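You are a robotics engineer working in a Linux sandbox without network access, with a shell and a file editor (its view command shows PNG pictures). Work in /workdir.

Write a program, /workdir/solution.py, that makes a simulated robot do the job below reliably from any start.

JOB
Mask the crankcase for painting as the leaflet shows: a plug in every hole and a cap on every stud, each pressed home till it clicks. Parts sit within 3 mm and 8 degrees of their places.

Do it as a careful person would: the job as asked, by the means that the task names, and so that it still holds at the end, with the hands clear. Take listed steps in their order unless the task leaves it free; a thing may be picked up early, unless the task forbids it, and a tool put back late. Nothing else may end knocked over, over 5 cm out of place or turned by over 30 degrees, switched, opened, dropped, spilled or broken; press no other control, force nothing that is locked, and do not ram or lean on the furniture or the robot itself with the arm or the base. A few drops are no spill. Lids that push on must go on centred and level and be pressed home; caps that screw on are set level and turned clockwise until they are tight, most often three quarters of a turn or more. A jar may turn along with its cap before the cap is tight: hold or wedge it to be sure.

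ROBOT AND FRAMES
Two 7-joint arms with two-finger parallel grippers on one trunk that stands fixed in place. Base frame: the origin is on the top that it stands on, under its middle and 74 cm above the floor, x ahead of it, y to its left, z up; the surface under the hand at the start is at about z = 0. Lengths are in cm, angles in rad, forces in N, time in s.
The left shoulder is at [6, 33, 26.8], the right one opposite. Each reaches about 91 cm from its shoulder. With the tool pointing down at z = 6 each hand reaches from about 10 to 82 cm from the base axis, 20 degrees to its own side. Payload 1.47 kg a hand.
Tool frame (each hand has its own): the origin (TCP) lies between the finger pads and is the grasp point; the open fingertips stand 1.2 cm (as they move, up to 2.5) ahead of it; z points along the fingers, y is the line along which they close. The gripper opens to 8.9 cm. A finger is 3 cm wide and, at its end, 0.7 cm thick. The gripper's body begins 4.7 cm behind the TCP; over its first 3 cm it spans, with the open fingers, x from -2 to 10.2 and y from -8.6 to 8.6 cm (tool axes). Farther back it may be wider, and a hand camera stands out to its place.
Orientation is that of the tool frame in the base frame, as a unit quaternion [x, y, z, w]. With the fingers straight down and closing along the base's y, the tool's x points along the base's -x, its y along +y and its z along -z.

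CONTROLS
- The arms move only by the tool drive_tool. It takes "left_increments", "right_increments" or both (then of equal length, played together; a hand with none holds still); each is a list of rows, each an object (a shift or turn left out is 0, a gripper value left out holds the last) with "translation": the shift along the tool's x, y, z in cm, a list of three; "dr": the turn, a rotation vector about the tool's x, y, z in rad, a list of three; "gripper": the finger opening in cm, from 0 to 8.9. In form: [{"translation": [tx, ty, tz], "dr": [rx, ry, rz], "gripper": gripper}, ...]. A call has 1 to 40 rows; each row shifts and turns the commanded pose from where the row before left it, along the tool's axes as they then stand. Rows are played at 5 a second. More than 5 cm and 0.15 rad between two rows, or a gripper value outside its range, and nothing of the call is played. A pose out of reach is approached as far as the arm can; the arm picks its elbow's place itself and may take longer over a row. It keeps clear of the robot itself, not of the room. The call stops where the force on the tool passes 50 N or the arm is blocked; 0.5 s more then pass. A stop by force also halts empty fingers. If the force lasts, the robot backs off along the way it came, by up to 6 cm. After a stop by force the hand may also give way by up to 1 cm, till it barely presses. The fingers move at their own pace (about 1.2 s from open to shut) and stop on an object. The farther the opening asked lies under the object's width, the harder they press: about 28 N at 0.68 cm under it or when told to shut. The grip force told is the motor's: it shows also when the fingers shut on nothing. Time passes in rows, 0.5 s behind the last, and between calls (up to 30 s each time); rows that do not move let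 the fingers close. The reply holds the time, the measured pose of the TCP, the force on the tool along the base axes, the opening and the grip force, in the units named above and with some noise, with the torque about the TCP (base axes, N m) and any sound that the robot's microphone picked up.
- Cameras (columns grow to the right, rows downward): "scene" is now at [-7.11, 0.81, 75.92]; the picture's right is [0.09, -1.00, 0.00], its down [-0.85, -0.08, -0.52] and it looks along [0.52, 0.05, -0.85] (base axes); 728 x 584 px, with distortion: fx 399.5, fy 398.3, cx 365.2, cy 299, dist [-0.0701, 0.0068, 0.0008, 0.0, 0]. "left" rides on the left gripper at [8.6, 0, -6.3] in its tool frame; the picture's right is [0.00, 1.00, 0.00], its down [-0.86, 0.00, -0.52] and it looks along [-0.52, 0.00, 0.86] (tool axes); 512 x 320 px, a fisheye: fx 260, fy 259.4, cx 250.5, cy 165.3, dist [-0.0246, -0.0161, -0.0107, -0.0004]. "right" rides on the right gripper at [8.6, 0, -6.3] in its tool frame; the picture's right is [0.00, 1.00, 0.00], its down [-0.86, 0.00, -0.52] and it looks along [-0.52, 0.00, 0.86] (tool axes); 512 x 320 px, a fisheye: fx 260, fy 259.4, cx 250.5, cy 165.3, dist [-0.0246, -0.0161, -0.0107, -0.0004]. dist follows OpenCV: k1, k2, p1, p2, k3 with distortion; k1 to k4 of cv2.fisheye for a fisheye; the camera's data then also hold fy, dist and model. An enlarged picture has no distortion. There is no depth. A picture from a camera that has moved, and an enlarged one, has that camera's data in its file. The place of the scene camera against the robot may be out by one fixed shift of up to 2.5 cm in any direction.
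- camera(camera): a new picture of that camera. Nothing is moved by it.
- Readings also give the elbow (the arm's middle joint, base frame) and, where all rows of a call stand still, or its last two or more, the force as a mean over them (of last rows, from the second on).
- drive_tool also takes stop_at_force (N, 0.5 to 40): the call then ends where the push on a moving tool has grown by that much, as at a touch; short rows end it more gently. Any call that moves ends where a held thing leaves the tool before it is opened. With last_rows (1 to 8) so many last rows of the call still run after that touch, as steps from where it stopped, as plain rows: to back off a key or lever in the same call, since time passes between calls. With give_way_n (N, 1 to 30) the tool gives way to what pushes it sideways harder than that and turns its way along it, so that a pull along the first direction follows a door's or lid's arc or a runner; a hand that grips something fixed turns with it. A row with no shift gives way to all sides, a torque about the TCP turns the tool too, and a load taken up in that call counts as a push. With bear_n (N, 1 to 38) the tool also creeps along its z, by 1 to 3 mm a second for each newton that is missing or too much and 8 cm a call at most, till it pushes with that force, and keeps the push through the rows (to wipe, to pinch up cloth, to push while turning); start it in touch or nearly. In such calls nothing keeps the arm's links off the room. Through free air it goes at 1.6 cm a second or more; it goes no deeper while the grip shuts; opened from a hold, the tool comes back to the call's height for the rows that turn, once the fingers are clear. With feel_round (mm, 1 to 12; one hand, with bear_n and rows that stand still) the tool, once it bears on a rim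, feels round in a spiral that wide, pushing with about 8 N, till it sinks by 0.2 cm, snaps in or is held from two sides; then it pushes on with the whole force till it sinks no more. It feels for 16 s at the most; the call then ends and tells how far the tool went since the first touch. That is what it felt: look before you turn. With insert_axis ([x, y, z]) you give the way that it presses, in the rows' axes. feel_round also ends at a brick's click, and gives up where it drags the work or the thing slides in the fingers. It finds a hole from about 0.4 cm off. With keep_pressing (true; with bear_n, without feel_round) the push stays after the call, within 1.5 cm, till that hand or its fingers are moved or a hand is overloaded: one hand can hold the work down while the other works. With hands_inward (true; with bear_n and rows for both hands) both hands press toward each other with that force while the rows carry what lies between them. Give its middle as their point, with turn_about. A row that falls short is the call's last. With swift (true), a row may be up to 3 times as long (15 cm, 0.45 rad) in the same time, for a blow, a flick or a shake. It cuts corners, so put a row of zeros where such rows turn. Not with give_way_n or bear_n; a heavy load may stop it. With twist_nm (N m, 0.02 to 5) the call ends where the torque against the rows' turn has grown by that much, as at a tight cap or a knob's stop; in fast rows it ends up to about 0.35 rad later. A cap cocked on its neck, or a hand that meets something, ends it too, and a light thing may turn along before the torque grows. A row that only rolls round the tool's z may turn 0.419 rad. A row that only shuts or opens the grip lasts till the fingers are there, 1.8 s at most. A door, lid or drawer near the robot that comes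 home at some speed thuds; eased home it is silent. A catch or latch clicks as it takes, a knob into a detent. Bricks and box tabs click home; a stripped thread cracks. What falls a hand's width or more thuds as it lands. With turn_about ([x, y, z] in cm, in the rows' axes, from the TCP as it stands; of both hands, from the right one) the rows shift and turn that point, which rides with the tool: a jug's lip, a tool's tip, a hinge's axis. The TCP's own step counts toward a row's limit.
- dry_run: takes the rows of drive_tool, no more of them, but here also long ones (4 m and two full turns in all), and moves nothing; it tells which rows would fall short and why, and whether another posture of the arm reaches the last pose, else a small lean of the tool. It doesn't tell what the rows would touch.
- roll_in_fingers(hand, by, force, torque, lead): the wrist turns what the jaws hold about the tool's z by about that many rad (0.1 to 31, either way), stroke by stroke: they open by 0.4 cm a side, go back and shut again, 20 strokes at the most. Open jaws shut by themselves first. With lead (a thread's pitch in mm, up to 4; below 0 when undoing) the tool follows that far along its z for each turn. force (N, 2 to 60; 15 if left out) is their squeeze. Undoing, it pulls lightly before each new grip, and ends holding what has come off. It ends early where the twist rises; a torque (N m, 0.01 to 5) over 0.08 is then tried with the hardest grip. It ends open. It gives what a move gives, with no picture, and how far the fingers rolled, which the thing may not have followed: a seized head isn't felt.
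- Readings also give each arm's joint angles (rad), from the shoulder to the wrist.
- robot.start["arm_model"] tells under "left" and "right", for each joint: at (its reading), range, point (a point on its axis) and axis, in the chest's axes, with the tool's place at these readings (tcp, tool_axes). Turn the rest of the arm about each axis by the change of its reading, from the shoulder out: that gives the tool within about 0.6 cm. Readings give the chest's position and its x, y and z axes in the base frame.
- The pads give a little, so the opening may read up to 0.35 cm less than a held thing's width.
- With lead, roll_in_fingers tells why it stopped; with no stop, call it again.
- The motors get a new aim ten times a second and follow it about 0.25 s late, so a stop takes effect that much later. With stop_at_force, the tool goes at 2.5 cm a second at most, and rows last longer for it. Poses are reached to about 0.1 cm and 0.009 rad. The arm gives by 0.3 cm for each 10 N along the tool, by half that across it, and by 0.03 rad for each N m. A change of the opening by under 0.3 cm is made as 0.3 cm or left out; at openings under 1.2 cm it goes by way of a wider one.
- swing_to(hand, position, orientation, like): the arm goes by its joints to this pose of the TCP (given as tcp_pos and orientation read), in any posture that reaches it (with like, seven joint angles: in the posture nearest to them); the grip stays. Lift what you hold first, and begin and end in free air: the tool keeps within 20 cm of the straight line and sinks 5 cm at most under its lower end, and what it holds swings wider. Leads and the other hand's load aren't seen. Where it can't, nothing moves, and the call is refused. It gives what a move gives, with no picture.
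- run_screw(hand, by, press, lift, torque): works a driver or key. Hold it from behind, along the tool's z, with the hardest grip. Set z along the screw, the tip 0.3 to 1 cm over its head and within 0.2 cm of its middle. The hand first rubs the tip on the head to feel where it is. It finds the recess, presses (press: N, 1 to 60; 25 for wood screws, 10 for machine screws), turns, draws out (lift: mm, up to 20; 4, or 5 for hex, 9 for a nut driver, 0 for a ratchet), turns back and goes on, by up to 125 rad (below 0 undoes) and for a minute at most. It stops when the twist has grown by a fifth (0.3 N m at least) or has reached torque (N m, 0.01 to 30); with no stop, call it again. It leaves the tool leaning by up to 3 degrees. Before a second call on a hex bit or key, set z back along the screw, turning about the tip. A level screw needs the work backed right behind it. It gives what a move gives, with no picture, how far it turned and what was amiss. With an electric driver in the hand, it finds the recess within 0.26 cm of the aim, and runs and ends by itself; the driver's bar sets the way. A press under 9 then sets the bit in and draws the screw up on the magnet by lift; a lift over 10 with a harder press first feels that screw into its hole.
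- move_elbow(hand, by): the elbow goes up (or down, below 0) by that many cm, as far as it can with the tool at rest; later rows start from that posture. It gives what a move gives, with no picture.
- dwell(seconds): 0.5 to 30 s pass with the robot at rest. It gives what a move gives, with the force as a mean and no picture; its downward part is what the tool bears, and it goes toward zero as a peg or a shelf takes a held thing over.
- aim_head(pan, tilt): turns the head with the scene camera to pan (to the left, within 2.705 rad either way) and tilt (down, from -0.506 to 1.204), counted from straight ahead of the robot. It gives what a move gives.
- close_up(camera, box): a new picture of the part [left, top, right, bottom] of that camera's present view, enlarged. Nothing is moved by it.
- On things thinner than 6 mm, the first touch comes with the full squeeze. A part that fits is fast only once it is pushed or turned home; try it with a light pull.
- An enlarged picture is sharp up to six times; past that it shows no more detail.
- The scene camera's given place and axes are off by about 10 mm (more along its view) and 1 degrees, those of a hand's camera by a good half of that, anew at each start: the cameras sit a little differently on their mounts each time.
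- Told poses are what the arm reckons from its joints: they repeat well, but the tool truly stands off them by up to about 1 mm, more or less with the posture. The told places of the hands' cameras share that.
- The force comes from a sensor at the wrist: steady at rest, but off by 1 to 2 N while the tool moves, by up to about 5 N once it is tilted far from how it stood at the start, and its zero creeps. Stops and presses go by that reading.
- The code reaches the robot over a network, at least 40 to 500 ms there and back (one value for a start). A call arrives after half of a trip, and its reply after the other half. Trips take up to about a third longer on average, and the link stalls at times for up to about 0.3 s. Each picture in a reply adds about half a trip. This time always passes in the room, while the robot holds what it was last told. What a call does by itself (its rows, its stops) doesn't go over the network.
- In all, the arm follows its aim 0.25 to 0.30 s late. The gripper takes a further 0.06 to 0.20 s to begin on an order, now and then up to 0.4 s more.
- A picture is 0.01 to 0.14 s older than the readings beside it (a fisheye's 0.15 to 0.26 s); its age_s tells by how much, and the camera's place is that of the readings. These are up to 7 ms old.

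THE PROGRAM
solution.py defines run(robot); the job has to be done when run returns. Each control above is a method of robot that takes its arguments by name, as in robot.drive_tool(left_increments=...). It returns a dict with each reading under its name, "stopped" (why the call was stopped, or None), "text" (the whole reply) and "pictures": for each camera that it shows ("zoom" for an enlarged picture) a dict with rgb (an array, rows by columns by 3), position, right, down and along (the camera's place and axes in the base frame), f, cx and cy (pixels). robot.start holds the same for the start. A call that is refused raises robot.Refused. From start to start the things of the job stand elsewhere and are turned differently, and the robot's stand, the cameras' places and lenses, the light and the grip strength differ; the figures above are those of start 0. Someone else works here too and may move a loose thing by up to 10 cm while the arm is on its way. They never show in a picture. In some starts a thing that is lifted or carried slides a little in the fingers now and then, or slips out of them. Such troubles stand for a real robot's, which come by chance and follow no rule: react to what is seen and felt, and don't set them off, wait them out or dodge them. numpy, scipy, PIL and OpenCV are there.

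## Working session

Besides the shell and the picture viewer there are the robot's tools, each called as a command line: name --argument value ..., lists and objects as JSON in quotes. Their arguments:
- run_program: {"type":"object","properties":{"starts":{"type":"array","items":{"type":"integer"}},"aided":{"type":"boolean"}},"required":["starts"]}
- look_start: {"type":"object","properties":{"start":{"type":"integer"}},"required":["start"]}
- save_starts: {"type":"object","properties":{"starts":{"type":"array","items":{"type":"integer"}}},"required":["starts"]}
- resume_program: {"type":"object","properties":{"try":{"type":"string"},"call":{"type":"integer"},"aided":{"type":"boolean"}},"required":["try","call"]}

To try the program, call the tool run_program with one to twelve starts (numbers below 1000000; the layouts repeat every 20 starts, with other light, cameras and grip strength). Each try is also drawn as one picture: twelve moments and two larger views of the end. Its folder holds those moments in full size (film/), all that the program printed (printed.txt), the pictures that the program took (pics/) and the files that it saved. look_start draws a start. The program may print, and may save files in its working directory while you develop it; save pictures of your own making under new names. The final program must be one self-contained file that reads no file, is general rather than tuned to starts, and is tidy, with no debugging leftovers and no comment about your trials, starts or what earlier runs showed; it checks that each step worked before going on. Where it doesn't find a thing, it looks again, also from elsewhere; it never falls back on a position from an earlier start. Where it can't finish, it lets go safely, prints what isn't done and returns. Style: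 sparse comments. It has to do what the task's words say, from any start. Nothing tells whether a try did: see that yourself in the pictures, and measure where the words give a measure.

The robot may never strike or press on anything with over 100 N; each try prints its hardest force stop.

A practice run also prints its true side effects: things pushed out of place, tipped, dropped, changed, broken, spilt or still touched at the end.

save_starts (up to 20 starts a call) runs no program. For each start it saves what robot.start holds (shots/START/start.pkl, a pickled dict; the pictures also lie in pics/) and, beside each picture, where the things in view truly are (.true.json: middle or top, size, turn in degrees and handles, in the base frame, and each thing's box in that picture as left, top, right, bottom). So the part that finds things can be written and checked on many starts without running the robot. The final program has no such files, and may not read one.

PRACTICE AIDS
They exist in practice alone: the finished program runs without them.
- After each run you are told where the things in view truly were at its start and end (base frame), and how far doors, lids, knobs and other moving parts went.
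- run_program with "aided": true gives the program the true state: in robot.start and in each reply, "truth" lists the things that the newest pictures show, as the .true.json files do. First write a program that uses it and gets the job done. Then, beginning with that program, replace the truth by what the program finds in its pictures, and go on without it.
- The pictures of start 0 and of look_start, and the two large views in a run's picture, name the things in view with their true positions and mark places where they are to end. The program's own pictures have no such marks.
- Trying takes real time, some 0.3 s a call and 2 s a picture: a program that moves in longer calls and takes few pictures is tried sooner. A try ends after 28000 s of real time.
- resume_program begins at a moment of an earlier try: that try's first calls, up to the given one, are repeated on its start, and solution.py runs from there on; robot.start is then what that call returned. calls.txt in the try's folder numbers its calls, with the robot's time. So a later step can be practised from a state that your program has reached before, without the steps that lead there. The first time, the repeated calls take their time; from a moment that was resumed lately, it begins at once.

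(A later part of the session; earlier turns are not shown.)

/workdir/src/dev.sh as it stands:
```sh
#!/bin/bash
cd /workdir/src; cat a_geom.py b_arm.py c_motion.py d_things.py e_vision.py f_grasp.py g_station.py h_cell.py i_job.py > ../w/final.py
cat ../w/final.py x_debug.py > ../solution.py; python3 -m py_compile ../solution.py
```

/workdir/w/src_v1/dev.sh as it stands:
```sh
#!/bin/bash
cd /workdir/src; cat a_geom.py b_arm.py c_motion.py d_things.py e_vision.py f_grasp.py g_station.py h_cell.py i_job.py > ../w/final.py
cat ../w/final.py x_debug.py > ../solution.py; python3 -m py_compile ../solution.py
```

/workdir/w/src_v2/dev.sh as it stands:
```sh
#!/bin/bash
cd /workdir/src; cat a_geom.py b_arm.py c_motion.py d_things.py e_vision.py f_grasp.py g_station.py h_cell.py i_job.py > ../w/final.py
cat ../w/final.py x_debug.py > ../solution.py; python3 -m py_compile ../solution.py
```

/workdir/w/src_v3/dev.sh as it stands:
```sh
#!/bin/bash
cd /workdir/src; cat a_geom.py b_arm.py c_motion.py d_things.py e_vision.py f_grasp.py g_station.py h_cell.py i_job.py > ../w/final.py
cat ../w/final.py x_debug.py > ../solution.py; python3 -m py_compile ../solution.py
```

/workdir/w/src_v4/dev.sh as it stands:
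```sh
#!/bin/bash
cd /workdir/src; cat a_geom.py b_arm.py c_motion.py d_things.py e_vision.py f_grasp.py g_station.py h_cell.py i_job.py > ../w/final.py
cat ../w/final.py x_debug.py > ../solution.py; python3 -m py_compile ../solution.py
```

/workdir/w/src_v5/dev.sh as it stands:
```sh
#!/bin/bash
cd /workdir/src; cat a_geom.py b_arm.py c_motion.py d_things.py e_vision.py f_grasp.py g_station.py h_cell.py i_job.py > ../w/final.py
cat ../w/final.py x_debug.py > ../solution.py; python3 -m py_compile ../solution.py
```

```bash
cd /workdir; cat w/final.py | sed -n 1400,1700p
```

```text
            if pick.grasp not in puts and len(puts) < (3 if plans else 8):
                puts[pick.grasp] = options(hand, grasps.G[n], grasps.width[n], -grasps.later[n], places, place_costs,
                                           solids, 0)
            plans += [(pick, put) for put in puts.get(pick.grasp, [])]
        return min(plans, key=lambda p: p[0].cost + p[1].cost + 0.15 * np.abs(p[0].q - p[1].q).sum(), default=None)

    def rough_plan(self, hand, part):
        return self.plan(hand, part, rough_grasps(part.kind), *self.resting_places(hand, part, [(part.tilt, 0)]))

    def slide_plan(self, hand, part):
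        """How to push a part out of the gap between the board and the leaflet; or None."""
        x, y, z = apply(inverse(self.board), part.middle)
        ends = apply(inverse(self.board), self.leaflet[1:3])[:, 1] + (-5, 5)
        if not (0 < x - self.half[0] < 4 and ends[0] + 3 < y < ends[1] - 3):
            return None
        rows = grid(ends - y, (-1, 1), (0, 0.3), (0.15, 0.22, 0.3), np.arange(0.4, 1.5, 0.1),
                    z + np.array([0.1, 0.3, 0.4]))
        behind = np.hypot(part.kind.radius, part.kind.length / 2) + 0.7
        tools = np.array([self.board @ pose((self.half[0] + out, y - np.sign(way) * behind, height), -Y * askew)
                          @ pose(turn=-X * np.sign(way) * lean)
                          @ frame((0, -np.sign(way) * PAD, fingertip(0)), -Z, Y * side)
                          for way, side, lean, askew, out, height in rows])
        return self.stroke(hand, part, self.floors + self.bounds + [s for p in self.seated for s in p.solids()], tools,
                           rows[:, :1] * self.board[:3, 1], 0.03 * np.abs(rows[:, 0]) + rows[:, 2] + 2 * rows[:, 5])

    def nudge_plan(self, hand, part):
        """How to push a hemmed-in part a short way, to where it has more room; or None."""
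        skin, solids = apply(part.T, part.kind.surface), self.solids(part)
        foot = np.r_[part.middle[:2], skin[:, 2].min()]
        turns = np.array([pose(turn=X * roll) @ pose(turn=Y * lean) @ frame((0, 0, 0), -Z, heading(yaw))
                          for roll, lean, yaw in grid((0, 0.3, -0.3, 0.55, -0.55), (0, 0.35, -0.35),
                                                      np.arange(4) * np.pi / 2)])
        corners = apply(turns, grid((-PAD, PAD), (-0.7, 0.7), [fingertip(0)]))
        turns[:, :3, 3] = Z * (0.2 - corners[..., 2].min(1, keepdims=True)) - corners.mean(1) * (1, 1, 0)
        starts = np.array([pose(place) for place in grid((-2, -2.6, -3.3), (0, 0.7, -0.7, 1.3, -1.3), [0])])
        around = np.array([r * heading(a) + Z * z for r, z in ((2.5, 0.7), (6, 7)) for a in np.arange(12) * np.pi / 6])
        tools, shifts, costs = [], [], []
        least = min(clearance(solids, skin[None], 0 * skin[:, 0])[0] - 0.1, -0.35)
        for angle, length in grid(np.arange(16) * np.pi / 8, (1.5, 3.5)):
            way = heading(angle)
            if clearance(solids, skin + np.linspace(0, length, 8)[:, None, None] * way, 0 * skin[:, 0]).min() > least:
                crowding = (clearance(solids, (foot + length * way + around)[:, None], np.zeros(1)) < 0.3).sum()
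                tools += list((pose(foot, Z * angle) @ starts[:, None] @ turns).reshape(-1, 4, 4))
                shifts += [way * (length + 0.8)] * (len(tools) - len(shifts))
                costs += [0.4 * crowding - 0.3 * length] * (len(tools) - len(costs))
        tools = np.reshape(tools, (-1, 4, 4))
        costs = costs + leaning(tools) + self.rng.uniform(0, 0.5, len(tools))
        return self.stroke(hand, part, solids, tools, np.array(shifts), costs)

    @staticmethod
    def stroke(hand, part, solids, tools, shifts, costs):
        """The best of these strokes of the shut fingertips that meets the part and nothing else; or None."""
        gaps = np.minimum(hand_gap(solids, tools, 0), hand_gap(part.solids(), tools, 0))
        gaps = np.minimum(gaps, hand_gap(solids + part.solids(), backed_off(tools, 1), 0))
        for i in [i for i in np.argsort(costs - 5 * np.minimum(gaps, 0.3)) if gaps[i] > 0.06][:400]:
            track = np.array([pose(shifts[i] * share) @ tools[i] for share in np.linspace(0, 1, 20)])
            if hand_gap(part.solids(), track, 0).min() < -0.2 and hand_gap(solids, track, 0).min() > 0.06:
                for q, _, _ in sorted(arm_room(hand, track[:1], 0.12), key=lambda way: way[2]):
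                    along, valid = hand.solve(track, np.tile(q, (len(track), 1)))
                    if valid.all() and hand.room(along, BODY_BALLS, solids).min() > 0.5:
                        return q, tools[i], shifts[i]
        return None

    def slide(self, hand, part, q, tool, shift):
        """Pushes the part along in slow strokes, easing off where it jams; gives where it is."""
        hand.grip(0)
        hand.travel(q)
        way, length, gone, jams = unit(shift), np.linalg.norm(shift), 0, 0
        blocked = hand.line(backed_off(tool, 2), stop_at_force=8) or hand.line(tool, slow=1, stop_at_force=5)
        while not blocked and gone < length - 0.1 and jams < 8:
            if hand.line(pose(way * min(gone + 2.7, length)) @ tool, slow=2.7, stop_at_force=5):
                jams += 1
                hand.line(pose(-0.8 * way) @ hand.aim)
            gone = (hand.aim - tool)[:3, 3] @ way
        hand.line(backed_off(hand.aim, 4))
        hand.grip(3)
        if gone < length - 0.1:
            raise Trouble(f'the {part.kind.name} does not slide out')
        self.loose.remove(part)
        return part.middle + shift - 1.3 * way

    def clear_round(self, hand, part):
        """Moves one of the part's close neighbours to a free place."""
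        for other in self.loose[:]:
            near = other is not part and other.error is not None and np.linalg.norm(other.middle - part.middle) < 5
            plan = near and self.rough_plan(hand, other)
            if plan:
                self.pick(hand, other, plan[0])
                self.lay_down(hand, plan[1])
                return

    def resting_places(self, hand, part, rests):
        """Poses on the free board from which the right hand can take the part well, and their costs."""
        if self.stages is None:
            spots = apply(self.board, grid(*(np.arange(5 - h, h - 4, 4.5) for h in self.half), [BOARD_TOP]))
            spots = spots[(clearance(self.floors[2:], spots[:, None], np.zeros(1), 6) > 4) & (spots[:, 1] < 12)
                          & (np.linalg.norm((spots - self.right.points[0])[:, :2], axis=1) > 21)]
            rows = grid(range(len(spots)), np.arange(12) * np.pi / 6)
            tools = np.array([frame(spots[int(n)] + 1.7 * Z, -Z, heading(a)) @ pose(turn=Y * 0.92) for n, a in rows])
            q, index = self.right.postures(tools)
            gaps = self.right.room(q, BODY_BALLS, self.floors + self.bounds + COLUMN)
            costs = np.full(len(rows), np.inf)
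            np.minimum.at(costs, index[gaps > 1.2], (self.right.strain(q, 0) + 0.6 * (3 - gaps))[gaps > 1.2])
            self.stages = spots[rows[:, 0].astype(int)], rows[:, 1], tools, costs
        spots, angles, tools, costs = self.stages
        kind, solids, balls = part.kind, self.things(part) + self.floors[2:], hand_balls(2.6)
        gaps = clearance(solids, spots[:, None] + Z, np.zeros(1), 6) - kind.radius - 1.5
        room = clearance(solids, apply(tools, balls[:, :3]), balls[:, 3]) + 0.5
        costs = (costs + 0.5 * np.maximum(3 - np.minimum(gaps, room), 0) + 4 * (room < 1.2)
                 + 0.015 * np.linalg.norm(spots - part.middle, axis=1) + 2 * count_near(self.setbacks, spots, 3)
                 + 0.2 * np.maximum(np.linalg.norm((spots - hand.points[0])[:, :2], axis=1) - 55, 0))
        best = [i for i in np.argsort(costs) if gaps[i] > 1 and np.isfinite(costs[i])][:24]
        if not best:
            raise Trouble('the board has no free place')
        return (np.array([kind.resting(spots[i], tilt, heading(angles[i])) for i in best for tilt, _ in rests]),
                np.array([costs[i] + extra for i in best for _, extra in rests]))

    def pick(self, hand, part, way):
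        kind = part.kind
        hand.grip(way.opening)
        hand.travel(way.q)
        seen = fit_part(kind, part.T, [hand.look(part.middle, 4 + kind.radius)], (1, 1, 0, 0, 0, 1), self.floors)
        if seen.error > 0.09 or np.linalg.norm(seen.middle - part.middle) > (0.6 if seen.error < 0.05 else 0.3):
            raise Trouble(f'the {kind.name} has been moved')
        change = seen.T @ inverse(part.T) if 0.3 < part.tilt < np.pi - 0.3 else pose(seen.middle - part.middle)
        tool = way.tool = change @ way.tool
        if not hand.line(backed_off(tool, 2), stop_at_force=8):
            hand.line(tool, slow=0.6, stop_at_force=5)
        if np.linalg.norm(hand.pose[:3, 3] - tool[:3, 3]) < 0.3:
            hand.grip(0)
        G = inverse(hand.pose) @ tool @ way.G
        G[1, 3] = way.G[1, 3]
        if (not way.least < hand.width < way.width + 0.2 or hand.line(backed_off(tool, 2), stop_at_force=9)
                or not way.least < hand.width < way.width + 0.2):
            self.release(hand, way.opening)
            raise Trouble(f'the fingers did not get the {kind.name}')
        hand.hold(Part(kind, G))
        self.loose.remove(part)
        self.origin = way
        self.carry(hand, hand.line, raised(hand.aim, 2.5))

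    def carry(self, hand, move, goal):
        stopped = move(goal)
        if stopped or not self.origin.least < hand.width < self.origin.width + 0.25:
            raise Trouble(f'the {hand.held.kind.name} slipped in the fingers')

    def lay_down(self, hand, way):
        """Sets the held part down; gives where it is."""
        hand.travel(way.q)
        if hand.width < 0.4:
            raise Trouble(f'the {hand.held.kind.name} slipped out of the fingers')
        if not hand.line(backed_off(way.tool, 1), stop_at_force=4):
            hand.line(raised(way.tool, -0.15), slow=1.2, stop_at_force=3)
        part = Part(hand.held.kind, hand.pose @ hand.held.T)
        self.release(hand, way.opening)
        self.loose.append(part)
        return part.middle

    @staticmethod
    def release(hand, opening):
        """Eases the push, lets go and draws back."""
        hand.hold(None)
        hand.line(hand.pose)
        hand.grip(max(opening, hand.width + 0.4))
        hand.line(backed_off(hand.aim, 2))
        hand.line(raised(hand.aim, 2.5))

    def insert(self, hand, way):
        kind = hand.held.kind
        self.carry(hand, hand.travel, way.q)
        home = way.tool @ way.G
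        tool = home @ inverse(hand.held.T)
        entry = (STUD_TOP if kind is CAP else BOSS_TOP) - kind.seat_height + kind.length
        snaps, unloaded, level = self.snaps, hand.force, tool[2, 3]

        def entered():
            return self.snaps > snaps or hand.pose[2, 3] < level + entry - 0.4

        if not hand.line(raised(tool, entry + 0.4), stop_at_force=6):
            hand.line(raised(tool, -0.2), slow=entry + 0.6, stop_at_force=6)
        if not entered() and hand.width > 0.4:
            self.push(hand, unloaded, 8, level + entry - 0.45)
        if not entered() and hand.width > 0.4:
            hand.line(raised(hand.pose, 0.05))
            hand.drive([{}] * 4, bear_n=10, feel_round=4, insert_axis=(-hand.pose[2, :3]).tolist())
        clicked = self.snaps > snaps or entered() and self.push(hand, unloaded, 26, level - 0.6)
        if not clicked and (not entered() or hand.width < 0.4 or (hand.force - unloaded)[2] < 4):
            hand.line(raised(tool, 4.5))
            raise Trouble(f'the {kind.name} does not find its seat')
        self.release(hand, way.opening)
        self.loose.append(Part(kind, home, 0))
        self.finish(hand, self.loose[-1], way.place, home, clicked)

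    def finish(self, hand, part, place, home, clicked):
        """Counts the part, which stands in that seat, as seated; one that has not clicked is pressed first."""
        part.T, snaps = home, self.snaps + (not clicked)
        if not clicked and not self.press(hand, part):
            raise Trouble(f'the {part.kind.name} does not click home')
        self.snaps = snaps
        self.loose.remove(part)
        self.seated.append(part)
        self.open_seats[part.kind].pop(place)

    def push(self, hand, unloaded, most, lowest):
        """Pushes down step by step, giving way sideways; tells whether the part clicked home."""
        snaps = self.snaps
        for _ in range(18):
            force = hand.force - unloaded
            if self.snaps > snaps or force[2] > most or hand.pose[2, 3] < lowest:
                break
            aside = np.clip(0.025 * force[:2], -0.15, 0.15)
            if hand.line(pose((*aside, -0.25)) @ hand.aim):
                break
        return self.snaps > snaps

    def press(self, hand, part):
        """Presses on the part's top with the shut fingertips; tells whether it is home."""
        self.park(self.other(hand))
        hand.grip(0)
        poses = [frame(part.T[:3, 3] + Z * (fingertip(0) + 4), -Z, heading(yaw)) for yaw in np.arange(12) * np.pi / 6]
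        above = poses[hand.reach(poses)]
        hand.line(above)
        snaps, unloaded, level = self.snaps, hand.force, above[2, 3] - 4
        hand.line(raised(above, -4.3), slow=1.5, stop_at_force=5)
        home = self.snaps > snaps or self.push(hand, unloaded, 28, level - 0.5)
        home = home or (hand.force - unloaded)[2] > 27 and abs(hand.pose[2, 3] - level) < 0.25
        hand.line(above)
        return home

    def put_back(self):
        """Returns a part that is still held to where it was taken, or failing that sets it down where it is."""
        for hand in self.hands:
            try:
                if hand.held and hand.width > 0.4:
                    self.lay_down(hand, self.origin)
            except Trouble:
                if hand.held and hand.width > 0.4:
                    hand.line(raised(hand.pose, -hand.pose[2, 3]), stop_at_force=3)
                    self.release(hand, self.origin.opening)
            hand.hold(None)
            if hand.width < 1.8:
                hand.grip(3)


def run(robot):
    job = Job(robot)
    try:
        job.set_up()
        job.mask()
    except Trouble as trouble:
        print(f'Stopped: {trouble}')
    try:
        job.put_back()
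        for hand in job.hands:
            job.park(hand)
    except Trouble as trouble:
        print(f'The arms are not parked: {trouble}')
    missing = [f'{len(seats)} x {kind.name}' for kind, seats in job.open_seats.items() if seats]
    print('Not fitted: ' + ', '.join(missing) if missing else 'Every plug and cap is home.')
```

```bash
cd /workdir; grep -n "==== fill\|survey" runs/032_start87/log.txt | cut -c1-200 | head -40; ls runs/032_start87/*.pkl; sed -n 565,590p runs/030_start87/calls.txt | cut -c1-200; cat runs/030_start87/printed.txt | head -30
```

```text
31:[84 61] survey 0.3s st(35.3,-42.4) st(38.5,-23.8) wi(47.3,-35.2) st(32.0,-39.7) st(44.0,-3.5) sm(36.9,25.7) sm(27.0,27.8) sm(46.6,24.7) sm(34.1,29.3) la(32.1,-32.6) me(28.9,36.6) sm(46.6,3.8) sm(39
32:[84 61] ==== fill small plug clock 101.7
85:[143 107] survey 0.4s st(35.3,-42.4) st(32.0,-39.6) st(38.4,-24.0) wi(47.3,-35.2) st(43.8,-3.6) sm(46.5,24.7) sm(27.1,27.7) sm(34.1,29.2) la(32.1,-32.6) me(28.9,36.6) sm(36.9,25.6) sm(46.5,3.7) sm(
86:[143 107] ==== fill small plug clock 192.1
137:[207 155] survey 0.4s st(35.3,-42.4) st(38.4,-24.0) wi(47.2,-35.2) st(32.0,-39.7) st(43.8,-3.6) sm(46.5,24.7) sm(27.1,27.7) sm(34.1,29.2) la(32.1,-32.6) me(28.9,36.6) sm(36.9,25.6) sm(39.9,14.6) l
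138:[207 155] ==== fill small plug clock 288.4
192:[275 203] survey 0.4s st(35.3,-42.4) st(38.4,-24.0) wi(47.2,-35.2) st(32.0,-39.7) st(43.8,-3.7) sm(46.5,24.7) sm(27.1,27.7) sm(34.1,29.2) la(32.1,-32.6) me(28.9,36.6) sm(36.9,25.6) la(36.4,-19.0) 
193:[275 203] ==== fill small plug clock 389.6
247:[347 247] survey 0.4s st(35.3,-42.4) st(38.4,-24.0) wi(47.3,-35.2) st(32.0,-39.7) st(43.8,-3.6) sm(46.5,24.7) sm(27.1,27.7) sm(34.1,29.2) la(32.1,-32.6) me(28.9,36.6) sm(36.9,25.6) la(36.4,-19.0) 
248:[347 247] ==== fill small plug clock 499.7
278:[385 271] survey 0.4s st(35.3,-42.4) st(38.4,-24.0) wi(47.3,-35.2) st(32.0,-39.7) st(43.8,-3.7) sm(27.1,27.7) sm(34.1,29.2) la(32.1,-32.6) me(28.9,36.6) sm(36.9,25.6) la(36.4,-19.0) me(46.5,30.5)
279:[385 271] ==== fill small plug clock 553.5
333:[456 324] survey 0.4s st(35.3,-42.4) st(38.4,-24.0) st(32.0,-39.7) wi(47.3,-35.2) st(43.8,-3.6) sm(27.1,27.7) sm(34.1,29.2) la(32.1,-32.6) me(28.9,36.6) la(36.4,-19.0) me(46.5,30.5)
334:[456 324] ==== fill small plug clock 654.8
363:[494 353] survey 0.4s st(35.3,-42.4) st(38.4,-24.0) wi(47.3,-35.2) st(32.0,-39.7) st(43.8,-3.7) sm(34.1,29.2) la(32.1,-32.6) me(28.9,36.6) la(36.4,-19.0) me(46.5,30.5)
364:[494 353] ==== fill small plug clock 708.4
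386:[519 372] survey 0.4s st(35.3,-42.4) st(32.0,-39.7) st(38.5,-24.0) wi(47.3,-35.2) st(43.8,-3.6) la(32.1,-32.6) me(28.9,36.6) sm(45.4,13.2) la(36.4,-19.0) me(46.5,30.5)
387:[519 372] ==== fill small plug clock 743.4
437:[585 423] survey 0.4s st(35.3,-42.4) st(38.5,-24.0) st(32.0,-39.6) wi(47.3,-35.2) st(43.8,-3.6) la(32.1,-32.6) me(28.9,36.6) la(36.4,-19.0) me(46.5,30.5)
438:[585 423] ==== fill medium plug clock 840.6
468:[622 454] survey 0.4s st(35.3,-42.4) st(32.0,-39.7) wi(47.3,-35.2) st(38.5,-24.0) st(43.8,-3.7) la(32.1,-32.6) me(28.9,36.6) la(36.4,-19.0)
469:[622 454] ==== fill medium plug clock 888.9
544:[719 531] survey 0.4s st(35.3,-42.4) st(38.5,-24.0) wi(47.3,-35.2) st(32.0,-39.7) st(43.8,-3.6) la(32.1,-32.6) la(36.4,-19.0)
545:[719 531] ==== fill large plug clock 1032.5
574:[754 557] survey 0.4s st(35.3,-42.4) st(38.5,-24.0) wi(47.3,-35.2) st(32.0,-39.7) st(43.8,-3.7) la(36.4,-19.0)
575:[754 557] ==== fill large plug clock 1080.4
606:[790 584] survey 0.5s st(35.3,-42.4) st(38.5,-24.0) st(32.0,-39.7) wi(47.3,-35.2) st(43.8,-3.7)
607:[790 584] ==== fill wide plug clock 1128.4
636:[826 612] survey 0.5s st(35.3,-42.4) st(38.5,-24.0) st(32.0,-39.6) st(43.8,-3.6)
637:[826 612] ==== fill stud cap clock 1177.2
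675:[874 652] survey 0.4s st(32.0,-39.7) st(38.5,-24.0) st(43.8,-3.7)
676:[874 652] ==== fill stud cap clock 1240.7
713:[925 691] survey 0.5s st(38.5,-24.0) st(43.8,-3.7)
714:[925 691] ==== fill stud cap clock 1311.2
751:[969 723] survey 0.5s st(43.8,-3.6)
752:[969 723] ==== fill stud cap clock 1364.8
807:[1032 776] survey 0.5s 
runs/032_start87/state_1032.pkl
runs/032_start87/state_143.pkl
runs/032_start87/state_207.pkl
runs/032_start87/state_275.pkl
runs/032_start87/state_347.pkl
runs/032_start87/state_385.pkl
runs/032_start87/state_456.pkl
runs/032_start87/state_494.pkl
runs/032_start87/state_519.pkl
runs/032_start87/state_585.pkl
runs/032_start87/state_622.pkl
runs/032_start87/state_719.pkl
runs/032_start87/state_754.pkl
runs/032_start87/state_790.pkl
runs/032_start87/state_826.pkl
runs/032_start87/state_84.pkl
runs/032_start87/state_874.pkl
runs/032_start87/state_925.pkl
runs/032_start87/state_969.pkl
565 801.8 s dwell
566 801.9 s close_up
567 803.6 s drive_tool
568 806.2 s drive_tool
569 807.6 s drive_tool
570 809.0 s drive_tool
571 810.1 s drive_tool
572 811.1 s swing_to
573 812.4 s swing_to
574 813.8 s drive_tool
575 815.4 s swing_to
576 817.0 s swing_to
577 817.1 s close_up
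578 817.3 s close_up
579 817.4 s close_up
580 819.5 s swing_to
581 820.9 s swing_to
582 822.3 s swing_to
583 823.4 s dwell
584 823.5 s close_up
585 825.7 s swing_to
586 827.6 s swing_to
587 829.3 s swing_to
588 831.1 s swing_to
589 832.2 s dwell
590 832.3 s close_up
Trying again: stopped (left hand): the held thing left the tool; the commanded pose is now the measured one
Trying again: the medium plug is hemmed in
Trying again: the medium plug is hemmed in
Trying again: out of reach
Trying again: the medium plug is hemmed in
Trying again: the medium plug is hemmed in
Trying again: out of reach
Trying again: the medium plug is hemmed in
Trying again: the medium plug is hemmed in
Trying again: out of reach
Trying again: the medium plug is hemmed in
Trying again: the medium plug is hemmed in
Trying again: out of reach
Trying again: the medium plug is hemmed in
Trying again: the medium plug is hemmed in
Trying again: out of reach
Not fitted: 1 x medium plug, 2 x large plug, 1 x wide plug, 4 x stud cap
```

```bash
cd /workdir; echo /workdir/runs/032_start87/state_585.pkl > resume.txt; ls shots/87; cd src; ./dev.sh; ls ../hook.py
```

```text
pics
start.pklls: cannot access '../hook.py': No such file or directory
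```

resume_program --try "030_start87" --call 576

```text
start 87: the program ran to its end; ended at 1597 s after 555 calls; force stops 0; side effects: none; picture: runs/033_start87/film.png
truly, at the start (base frame, cm): small plug middle [34.3, 29.4, 1.9], turned 8.0 degrees; small plug middle [43.5, 3.4, 1.9], turned -105.0 degrees; small plug middle [46.8, 24.9, 1.9], turned 79.0 degrees; small plug middle [43.3, 18.5, 1.9], turned 75.0 degrees; small plug middle [26.9, 27.7, 1.9], turned -137.0 degrees; small plug middle [40.1, 14.8, 1.9], turned 27.0 degrees; small plug middle [36.8, 25.7, 1.9], turned 178.0 degrees; small plug middle [46.9, 3.7, 1.9], turned -26.0 degrees; medium plug middle [46.1, 30.3, 2.6], turned -94.0 degrees; medium plug middle [28.7, 36.5, 1.1], turned 23.0 degrees; large plug middle [36.3, -19.0, 2.6], turned 154.0 degrees; large plug middle [32.0, -32.5, 2.6], turned 65.0 degrees; wide plug middle [47.3, -35.2, 2.6], turned -150.0 degrees; stud cap middle [44.0, -3.5, 2.0], turned 130.0 degrees; stud cap middle [35.4, -42.4, 0.8], turned -87.0 degrees; stud cap middle [38.6, -23.9, 2.0], turned 151.0 degrees
truly, at the end (base frame, cm): small plug middle [24.9, 3.6, 5.2], turned 65.0 degrees; small plug middle [35.5, -14.3, 5.2], turned -39.0 degrees; small plug middle [26.0, -8.6, 5.2], turned -22.0 degrees; small plug middle [28.7, 10.3, 5.2], turned 4.0 degrees; small plug middle [39.0, -8.6, 5.2], turned 106.0 degrees; small plug middle [36.4, 10.3, 5.2], turned 154.0 degrees; small plug middle [40.3, 3.6, 5.2], turned 94.0 degrees; small plug middle [29.6, -14.3, 5.2], turned -27.0 degrees; medium plug middle [35.1, -10.4, 5.3], turned 48.0 degrees; medium plug middle [28.7, -5.0, 5.3], turned 116.0 degrees; large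 plug middle [34.7, -5.0, 5.3], turned 169.0 degrees; large plug middle [30.3, -10.2, 5.3], turned 87.0 degrees; wide plug middle [32.6, 3.6, 5.3], turned -90.0 degrees; stud cap middle [28.9, 1.1, 6.1], turned 123.0 degrees; stud cap middle [36.2, 1.1, 6.1], turned -44.0 degrees; stud cap middle [36.2, 6.2, 6.1], turned -30.0 degrees
Every plug and cap is home.
```

```bash
cd /workdir; rm -f resume.txt; sed -n 1,75p runs/033_start87/log.txt | cut -c1-200; cp w/final.py solution.py; awk 'length>120' solution.py | wc -l; python3 -m pyflakes solution.py 2>&1 | head; grep -n "open(\|import" solution.py
```

```text
[589 251] WALL 22.0
[590 252] WALL 41.9
[591 252] WALL 25.0
[594 254] FOLLOW 0.001 -0.000 0.000 
[594 254] survey 0.5s st(35.3,-42.4) st(38.4,-24.0) wi(47.3,-35.2) st(32.0,-39.7) st(43.9,-3.6) la(32.1,-32.6) me(28.9,36.6) la(36.4,-19.0) me(66.0,35.9)
[594 254] ==== fill medium plug clock 818.1
[597 256]   travel l [54.73 35.56 10.64] 0.0s
[602 258]   travel l [58.45 37.87  9.49] 0.0s
[604 260] inspect left [65.99 35.87  0.9 ] 1.5s medium plug [65.85 35.81  1.09] tilt 107 az -179 e 0.013 True
[604 260] plan  0.0s none
[604 262] plan  1.1s 
      cost 11.78 ang 135 G [-1.24  0.    3.34] w 2.4/3.6 tool [64.52 35.78  3.04] z [ 0.47  0.01 -0.88] q [ 1.08  0.92 -1.2   2.07  1.59  0.67  2.1 ] 
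      cost 5.19 ang 135 G [-1.24  0.    3.34] w 2.4/3.6 tool [ 23.91 -18.26   4.24] z [ 0.24 -0.41 -0.88] q [ 0.48  0.39  0.7   2.24 -1.25  0.27 -1.94]
[605 262]   drive l 2 {} [58.46 37.87  9.49] F [-0.2  0.6 -0.2] w 3.59 0.0  
[608 263]   travel l [64.53 35.73  7.51] 0.1s
[610 264]   single fit medium plug [65.91 35.8   1.09] tilt 107 az -179 e 0.005 moved [ 0.06 -0.01  0.  ]
[611 264]   drive l 2 {'stop_at_force': 8} [64.59 35.8   5.03] F [0.1 0.3 0. ] w 3.59 0.0  
[612 265]   drive l 7 {'stop_at_force': 5} [64.53 35.77  2.98] F [0.1 0.7 0. ] w 3.59 0.0  
[613 265]   drive l 2 {} [64.53 35.77  2.98] F [-0.1  0.5  0.2] w 2.29 28.1  
[614 266]   drive l 2 {'stop_at_force': 9} [64.54 35.74  5.  ] F [0.1 0.3 0. ] w 2.29 27.6  
[615 266]   drive l 2 {} [64.51 35.75  7.53] F [0.3 0.5 0.2] w 2.29 27.7  
[624 275]   travel l [ 23.92 -18.19   8.68] 2.5s
[625 276]   drive l 3 {'stop_at_force': 4} [ 23.93 -18.27   5.18] F [0.  0.3 0.2] w 2.29 28.0  
[626 278]   drive l 12 {'stop_at_force': 3} [ 23.88 -18.23   4.3 ] F [-0.1  0.3  0.8] w 2.29 28.2 stopped in row 12 (left hand): the force on the tool changed by as much as  
[627 278]   drive l 1 {} [ 23.87 -18.23   4.3 ] F [0.2 0.4 0.9] w 2.29 27.5  
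[628 278]   drive l 2 {} [ 23.87 -18.23   4.29] F [0.1 0.3 0.6] w 3.57 0.1  
[629 279]   drive l 2 {} [ 23.81 -18.22   6.28] F [0.2 0.2 0.3] w 3.57 0.1  
[630 279]   drive l 2 {} [ 23.81 -18.18   8.78] F [0.2 0.1 0.6] w 3.57 0.0  
[635 281]   travel l [19.69 35.05 48.75] 0.1s
[637 282]   travel r [ 32.36 -16.05  12.58] 0.0s
[641 284]   travel r [ 32.14 -21.35  10.88] 0.0s
[643 285] inspect right [ 24.57 -19.43   2.41] 1.6s medium plug [ 24.67 -19.53   2.29] tilt 107 az 120 e 0.014 True
[643 286] plan  0.0s none
[643 287] plan  1.4s 
      cost 7.80 ang 60 G [-2.42  0.    1.08] w 2.4/3.6 tool [ 24.92 -19.92   4.39] z [-0.37  0.62 -0.69] q [ 0.67 -0.28 -0.7   2.85  0.6   1.05 -2.52] 
      cost 4.00 ang 60 G [-2.42  0.    1.08] w 2.4/3.6 tool [ 19.31 -13.59   4.18] z [ 0.1  -0.17 -0.98] q [ 1.72 -0.62 -0.7   2.91 -0.67  0.98 -0.5 ]
[644 288]   drive r 2 {} [ 32.15 -21.36  10.91] F [0.2 0.4 0.7] w 3.57 0.0  
[646 288]   travel r [ 24.87 -19.98   8.87] 0.0s
[648 289]   single fit medium plug [ 24.62 -19.47   2.29] tilt 107 az 120 e 0.007 moved [-0.05  0.05  0.  ]
[649 290]   drive r 2 {'stop_at_force': 8} [ 24.86 -19.89   6.37] F [-0.7  0.4  2.1] w 3.57 0.1  
[650 290]   drive r 7 {'stop_at_force': 5} [ 24.88 -19.89   4.38] F [-0.8  0.7  2. ] w 3.57 0.1  
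[651 290]   drive r 2 {} [ 24.89 -19.9    4.38] F [-0.9  0.6  1.9] w 2.25 27.8  
[652 291]   drive r 2 {'stop_at_force': 9} [ 24.83 -19.92   6.38] F [-0.8  0.5  1.9] w 2.25 28.3  
[653 291]   drive r 2 {} [ 24.88 -19.92   8.94] F [-0.5  0.2  1.8] w 2.25 27.6  
[655 293]   travel r [ 19.3  -13.57   8.7 ] 0.0s
[656 294]   drive r 3 {'stop_at_force': 4} [ 19.27 -13.57   5.18] F [0.4 0.8 0.4] w 2.25 27.7  
[657 295]   drive r 12 {'stop_at_force': 3} [ 19.31 -13.52   4.13] F [0.6 0.6 1. ] w 2.25 27.8 stopped in row 12 (right hand): the force on the tool changed by as much as 
[658 295]   drive r 1 {} [ 19.31 -13.52   4.13] F [0.5 0.5 1.1] w 2.25 28.2  
[659 296]   drive r 2 {} [ 19.31 -13.53   4.12] F [0.6 0.7 0.7] w 3.57 0.0  
[660 296]   drive r 2 {} [ 19.29 -13.52   6.1 ] F [0.5 0.9 0.7] w 3.57 0.1  
[661 296]   drive r 2 {} [ 19.28 -13.52   8.66] F [0.5 0.9 0.7] w 3.57 0.2  
[663 297]   travel r [23.16 -6.8  12.7 ] 0.0s
[668 300]   travel r [21.91 -7.19 11.06] 0.0s
[670 301] inspect right [ 20.07 -14.82   2.6 ] 1.3s medium plug [ 20.71 -15.93   2.29] tilt 107 az 121 e 0.015 True
[670 301] plan  0.0s none
[670 303] plan  1.8s 
      cost 6.51 ang -105 G [-0.48  0.    2.45] w 1.5/2.3 tool [ 22.23 -17.2    4.24] z [-0.23 -0.11 -0.97] q [ 0.95 -0.38 -0.25  2.83 -0.03  0.94  1.71] 
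      cost 6.74 ang -105 G [-0.48  0.    2.45] w 1.5/2.7 tool [ 42.58 -27.69   5.35] z [ 0.   -0.83 -0.55] q [ 0.83  0.32 -0.25  2.24 -0.73  1.32  2.6 ]
[671 304]   drive r 2 {} [21.91 -7.2  11.06] F [0.4 0.5 0.7] w 2.25 0.1  
[673 304]   travel r [ 22.66 -16.83   8.66] 0.0s
[675 305]   single fit medium plug [ 20.67 -15.89   2.29] tilt 107 az 120 e 0.007 moved [-0.04  0.04  0.  ]
[676 305]   drive r 2 {'stop_at_force': 8} [ 22.57 -16.82   6.17] F [0.4 1.  1.1] w 2.25 0.0  
[677 306]   drive r 7 {'stop_at_force': 5} [ 22.23 -17.13   4.27] F [0.5 1.2 1.3] w 2.25 0.1  
[678 306]   drive r 2 {} [ 22.14 -17.05   4.26] F [0.5 1.2 1.1] w 1.45 27.9  
[679 307]   drive r 2 {'stop_at_force': 9} [ 22.64 -16.83   6.21] F [0.5 1.  1. ] w 1.45 27.9  
[680 307]   drive r 2 {} [ 22.6  -16.82   8.7 ] F [0.6 1.1 1.2] w 1.45 27.8  
[683 309]   travel r [ 42.55 -27.7    9.88] 0.0s
[684 309]   drive r 3 {'stop_at_force': 4} [ 42.57 -27.74   6.38] F [1.4 2.2 2.1] w 1.45 27.7  
[685 310]   drive r 12 {'stop_at_force': 3} [ 42.51 -27.7    5.25] F [1.7 2.  2.1] w 1.45 28.6  
[686 310]   drive r 1 {} [ 42.51 -27.7    5.26] F [1.7 2.2 2.1] w 1.45 27.9  
[687 311]   drive r 2 {} [ 42.42 -27.67   5.26] F [1.5 2.1 2.1] w 2.73 0.0  
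[688 311]   drive r 2 {} [ 42.48 -27.71   7.25] F [1.4 2.  2.1] w 2.73 0.1  
[689 311]   drive r 2 {} [ 42.56 -27.59   9.76] F [1.5 2.3 2.1] w 2.73 0.1  
[691 312]   travel r [ 50.46 -25.35  12.79] 0.0s
[696 315]   travel r [ 42.4  -28.37  10.68] 0.0s
0
python3.13: No module named pyflakes
2:from contextlib import suppress
3:from functools import cache
5:import cv2
6:import numpy as np
7:from scipy.ndimage import gaussian_filter, map_coordinates
8:from scipy.optimize import least_squares
9:from scipy.spatial.transform import Rotation
```

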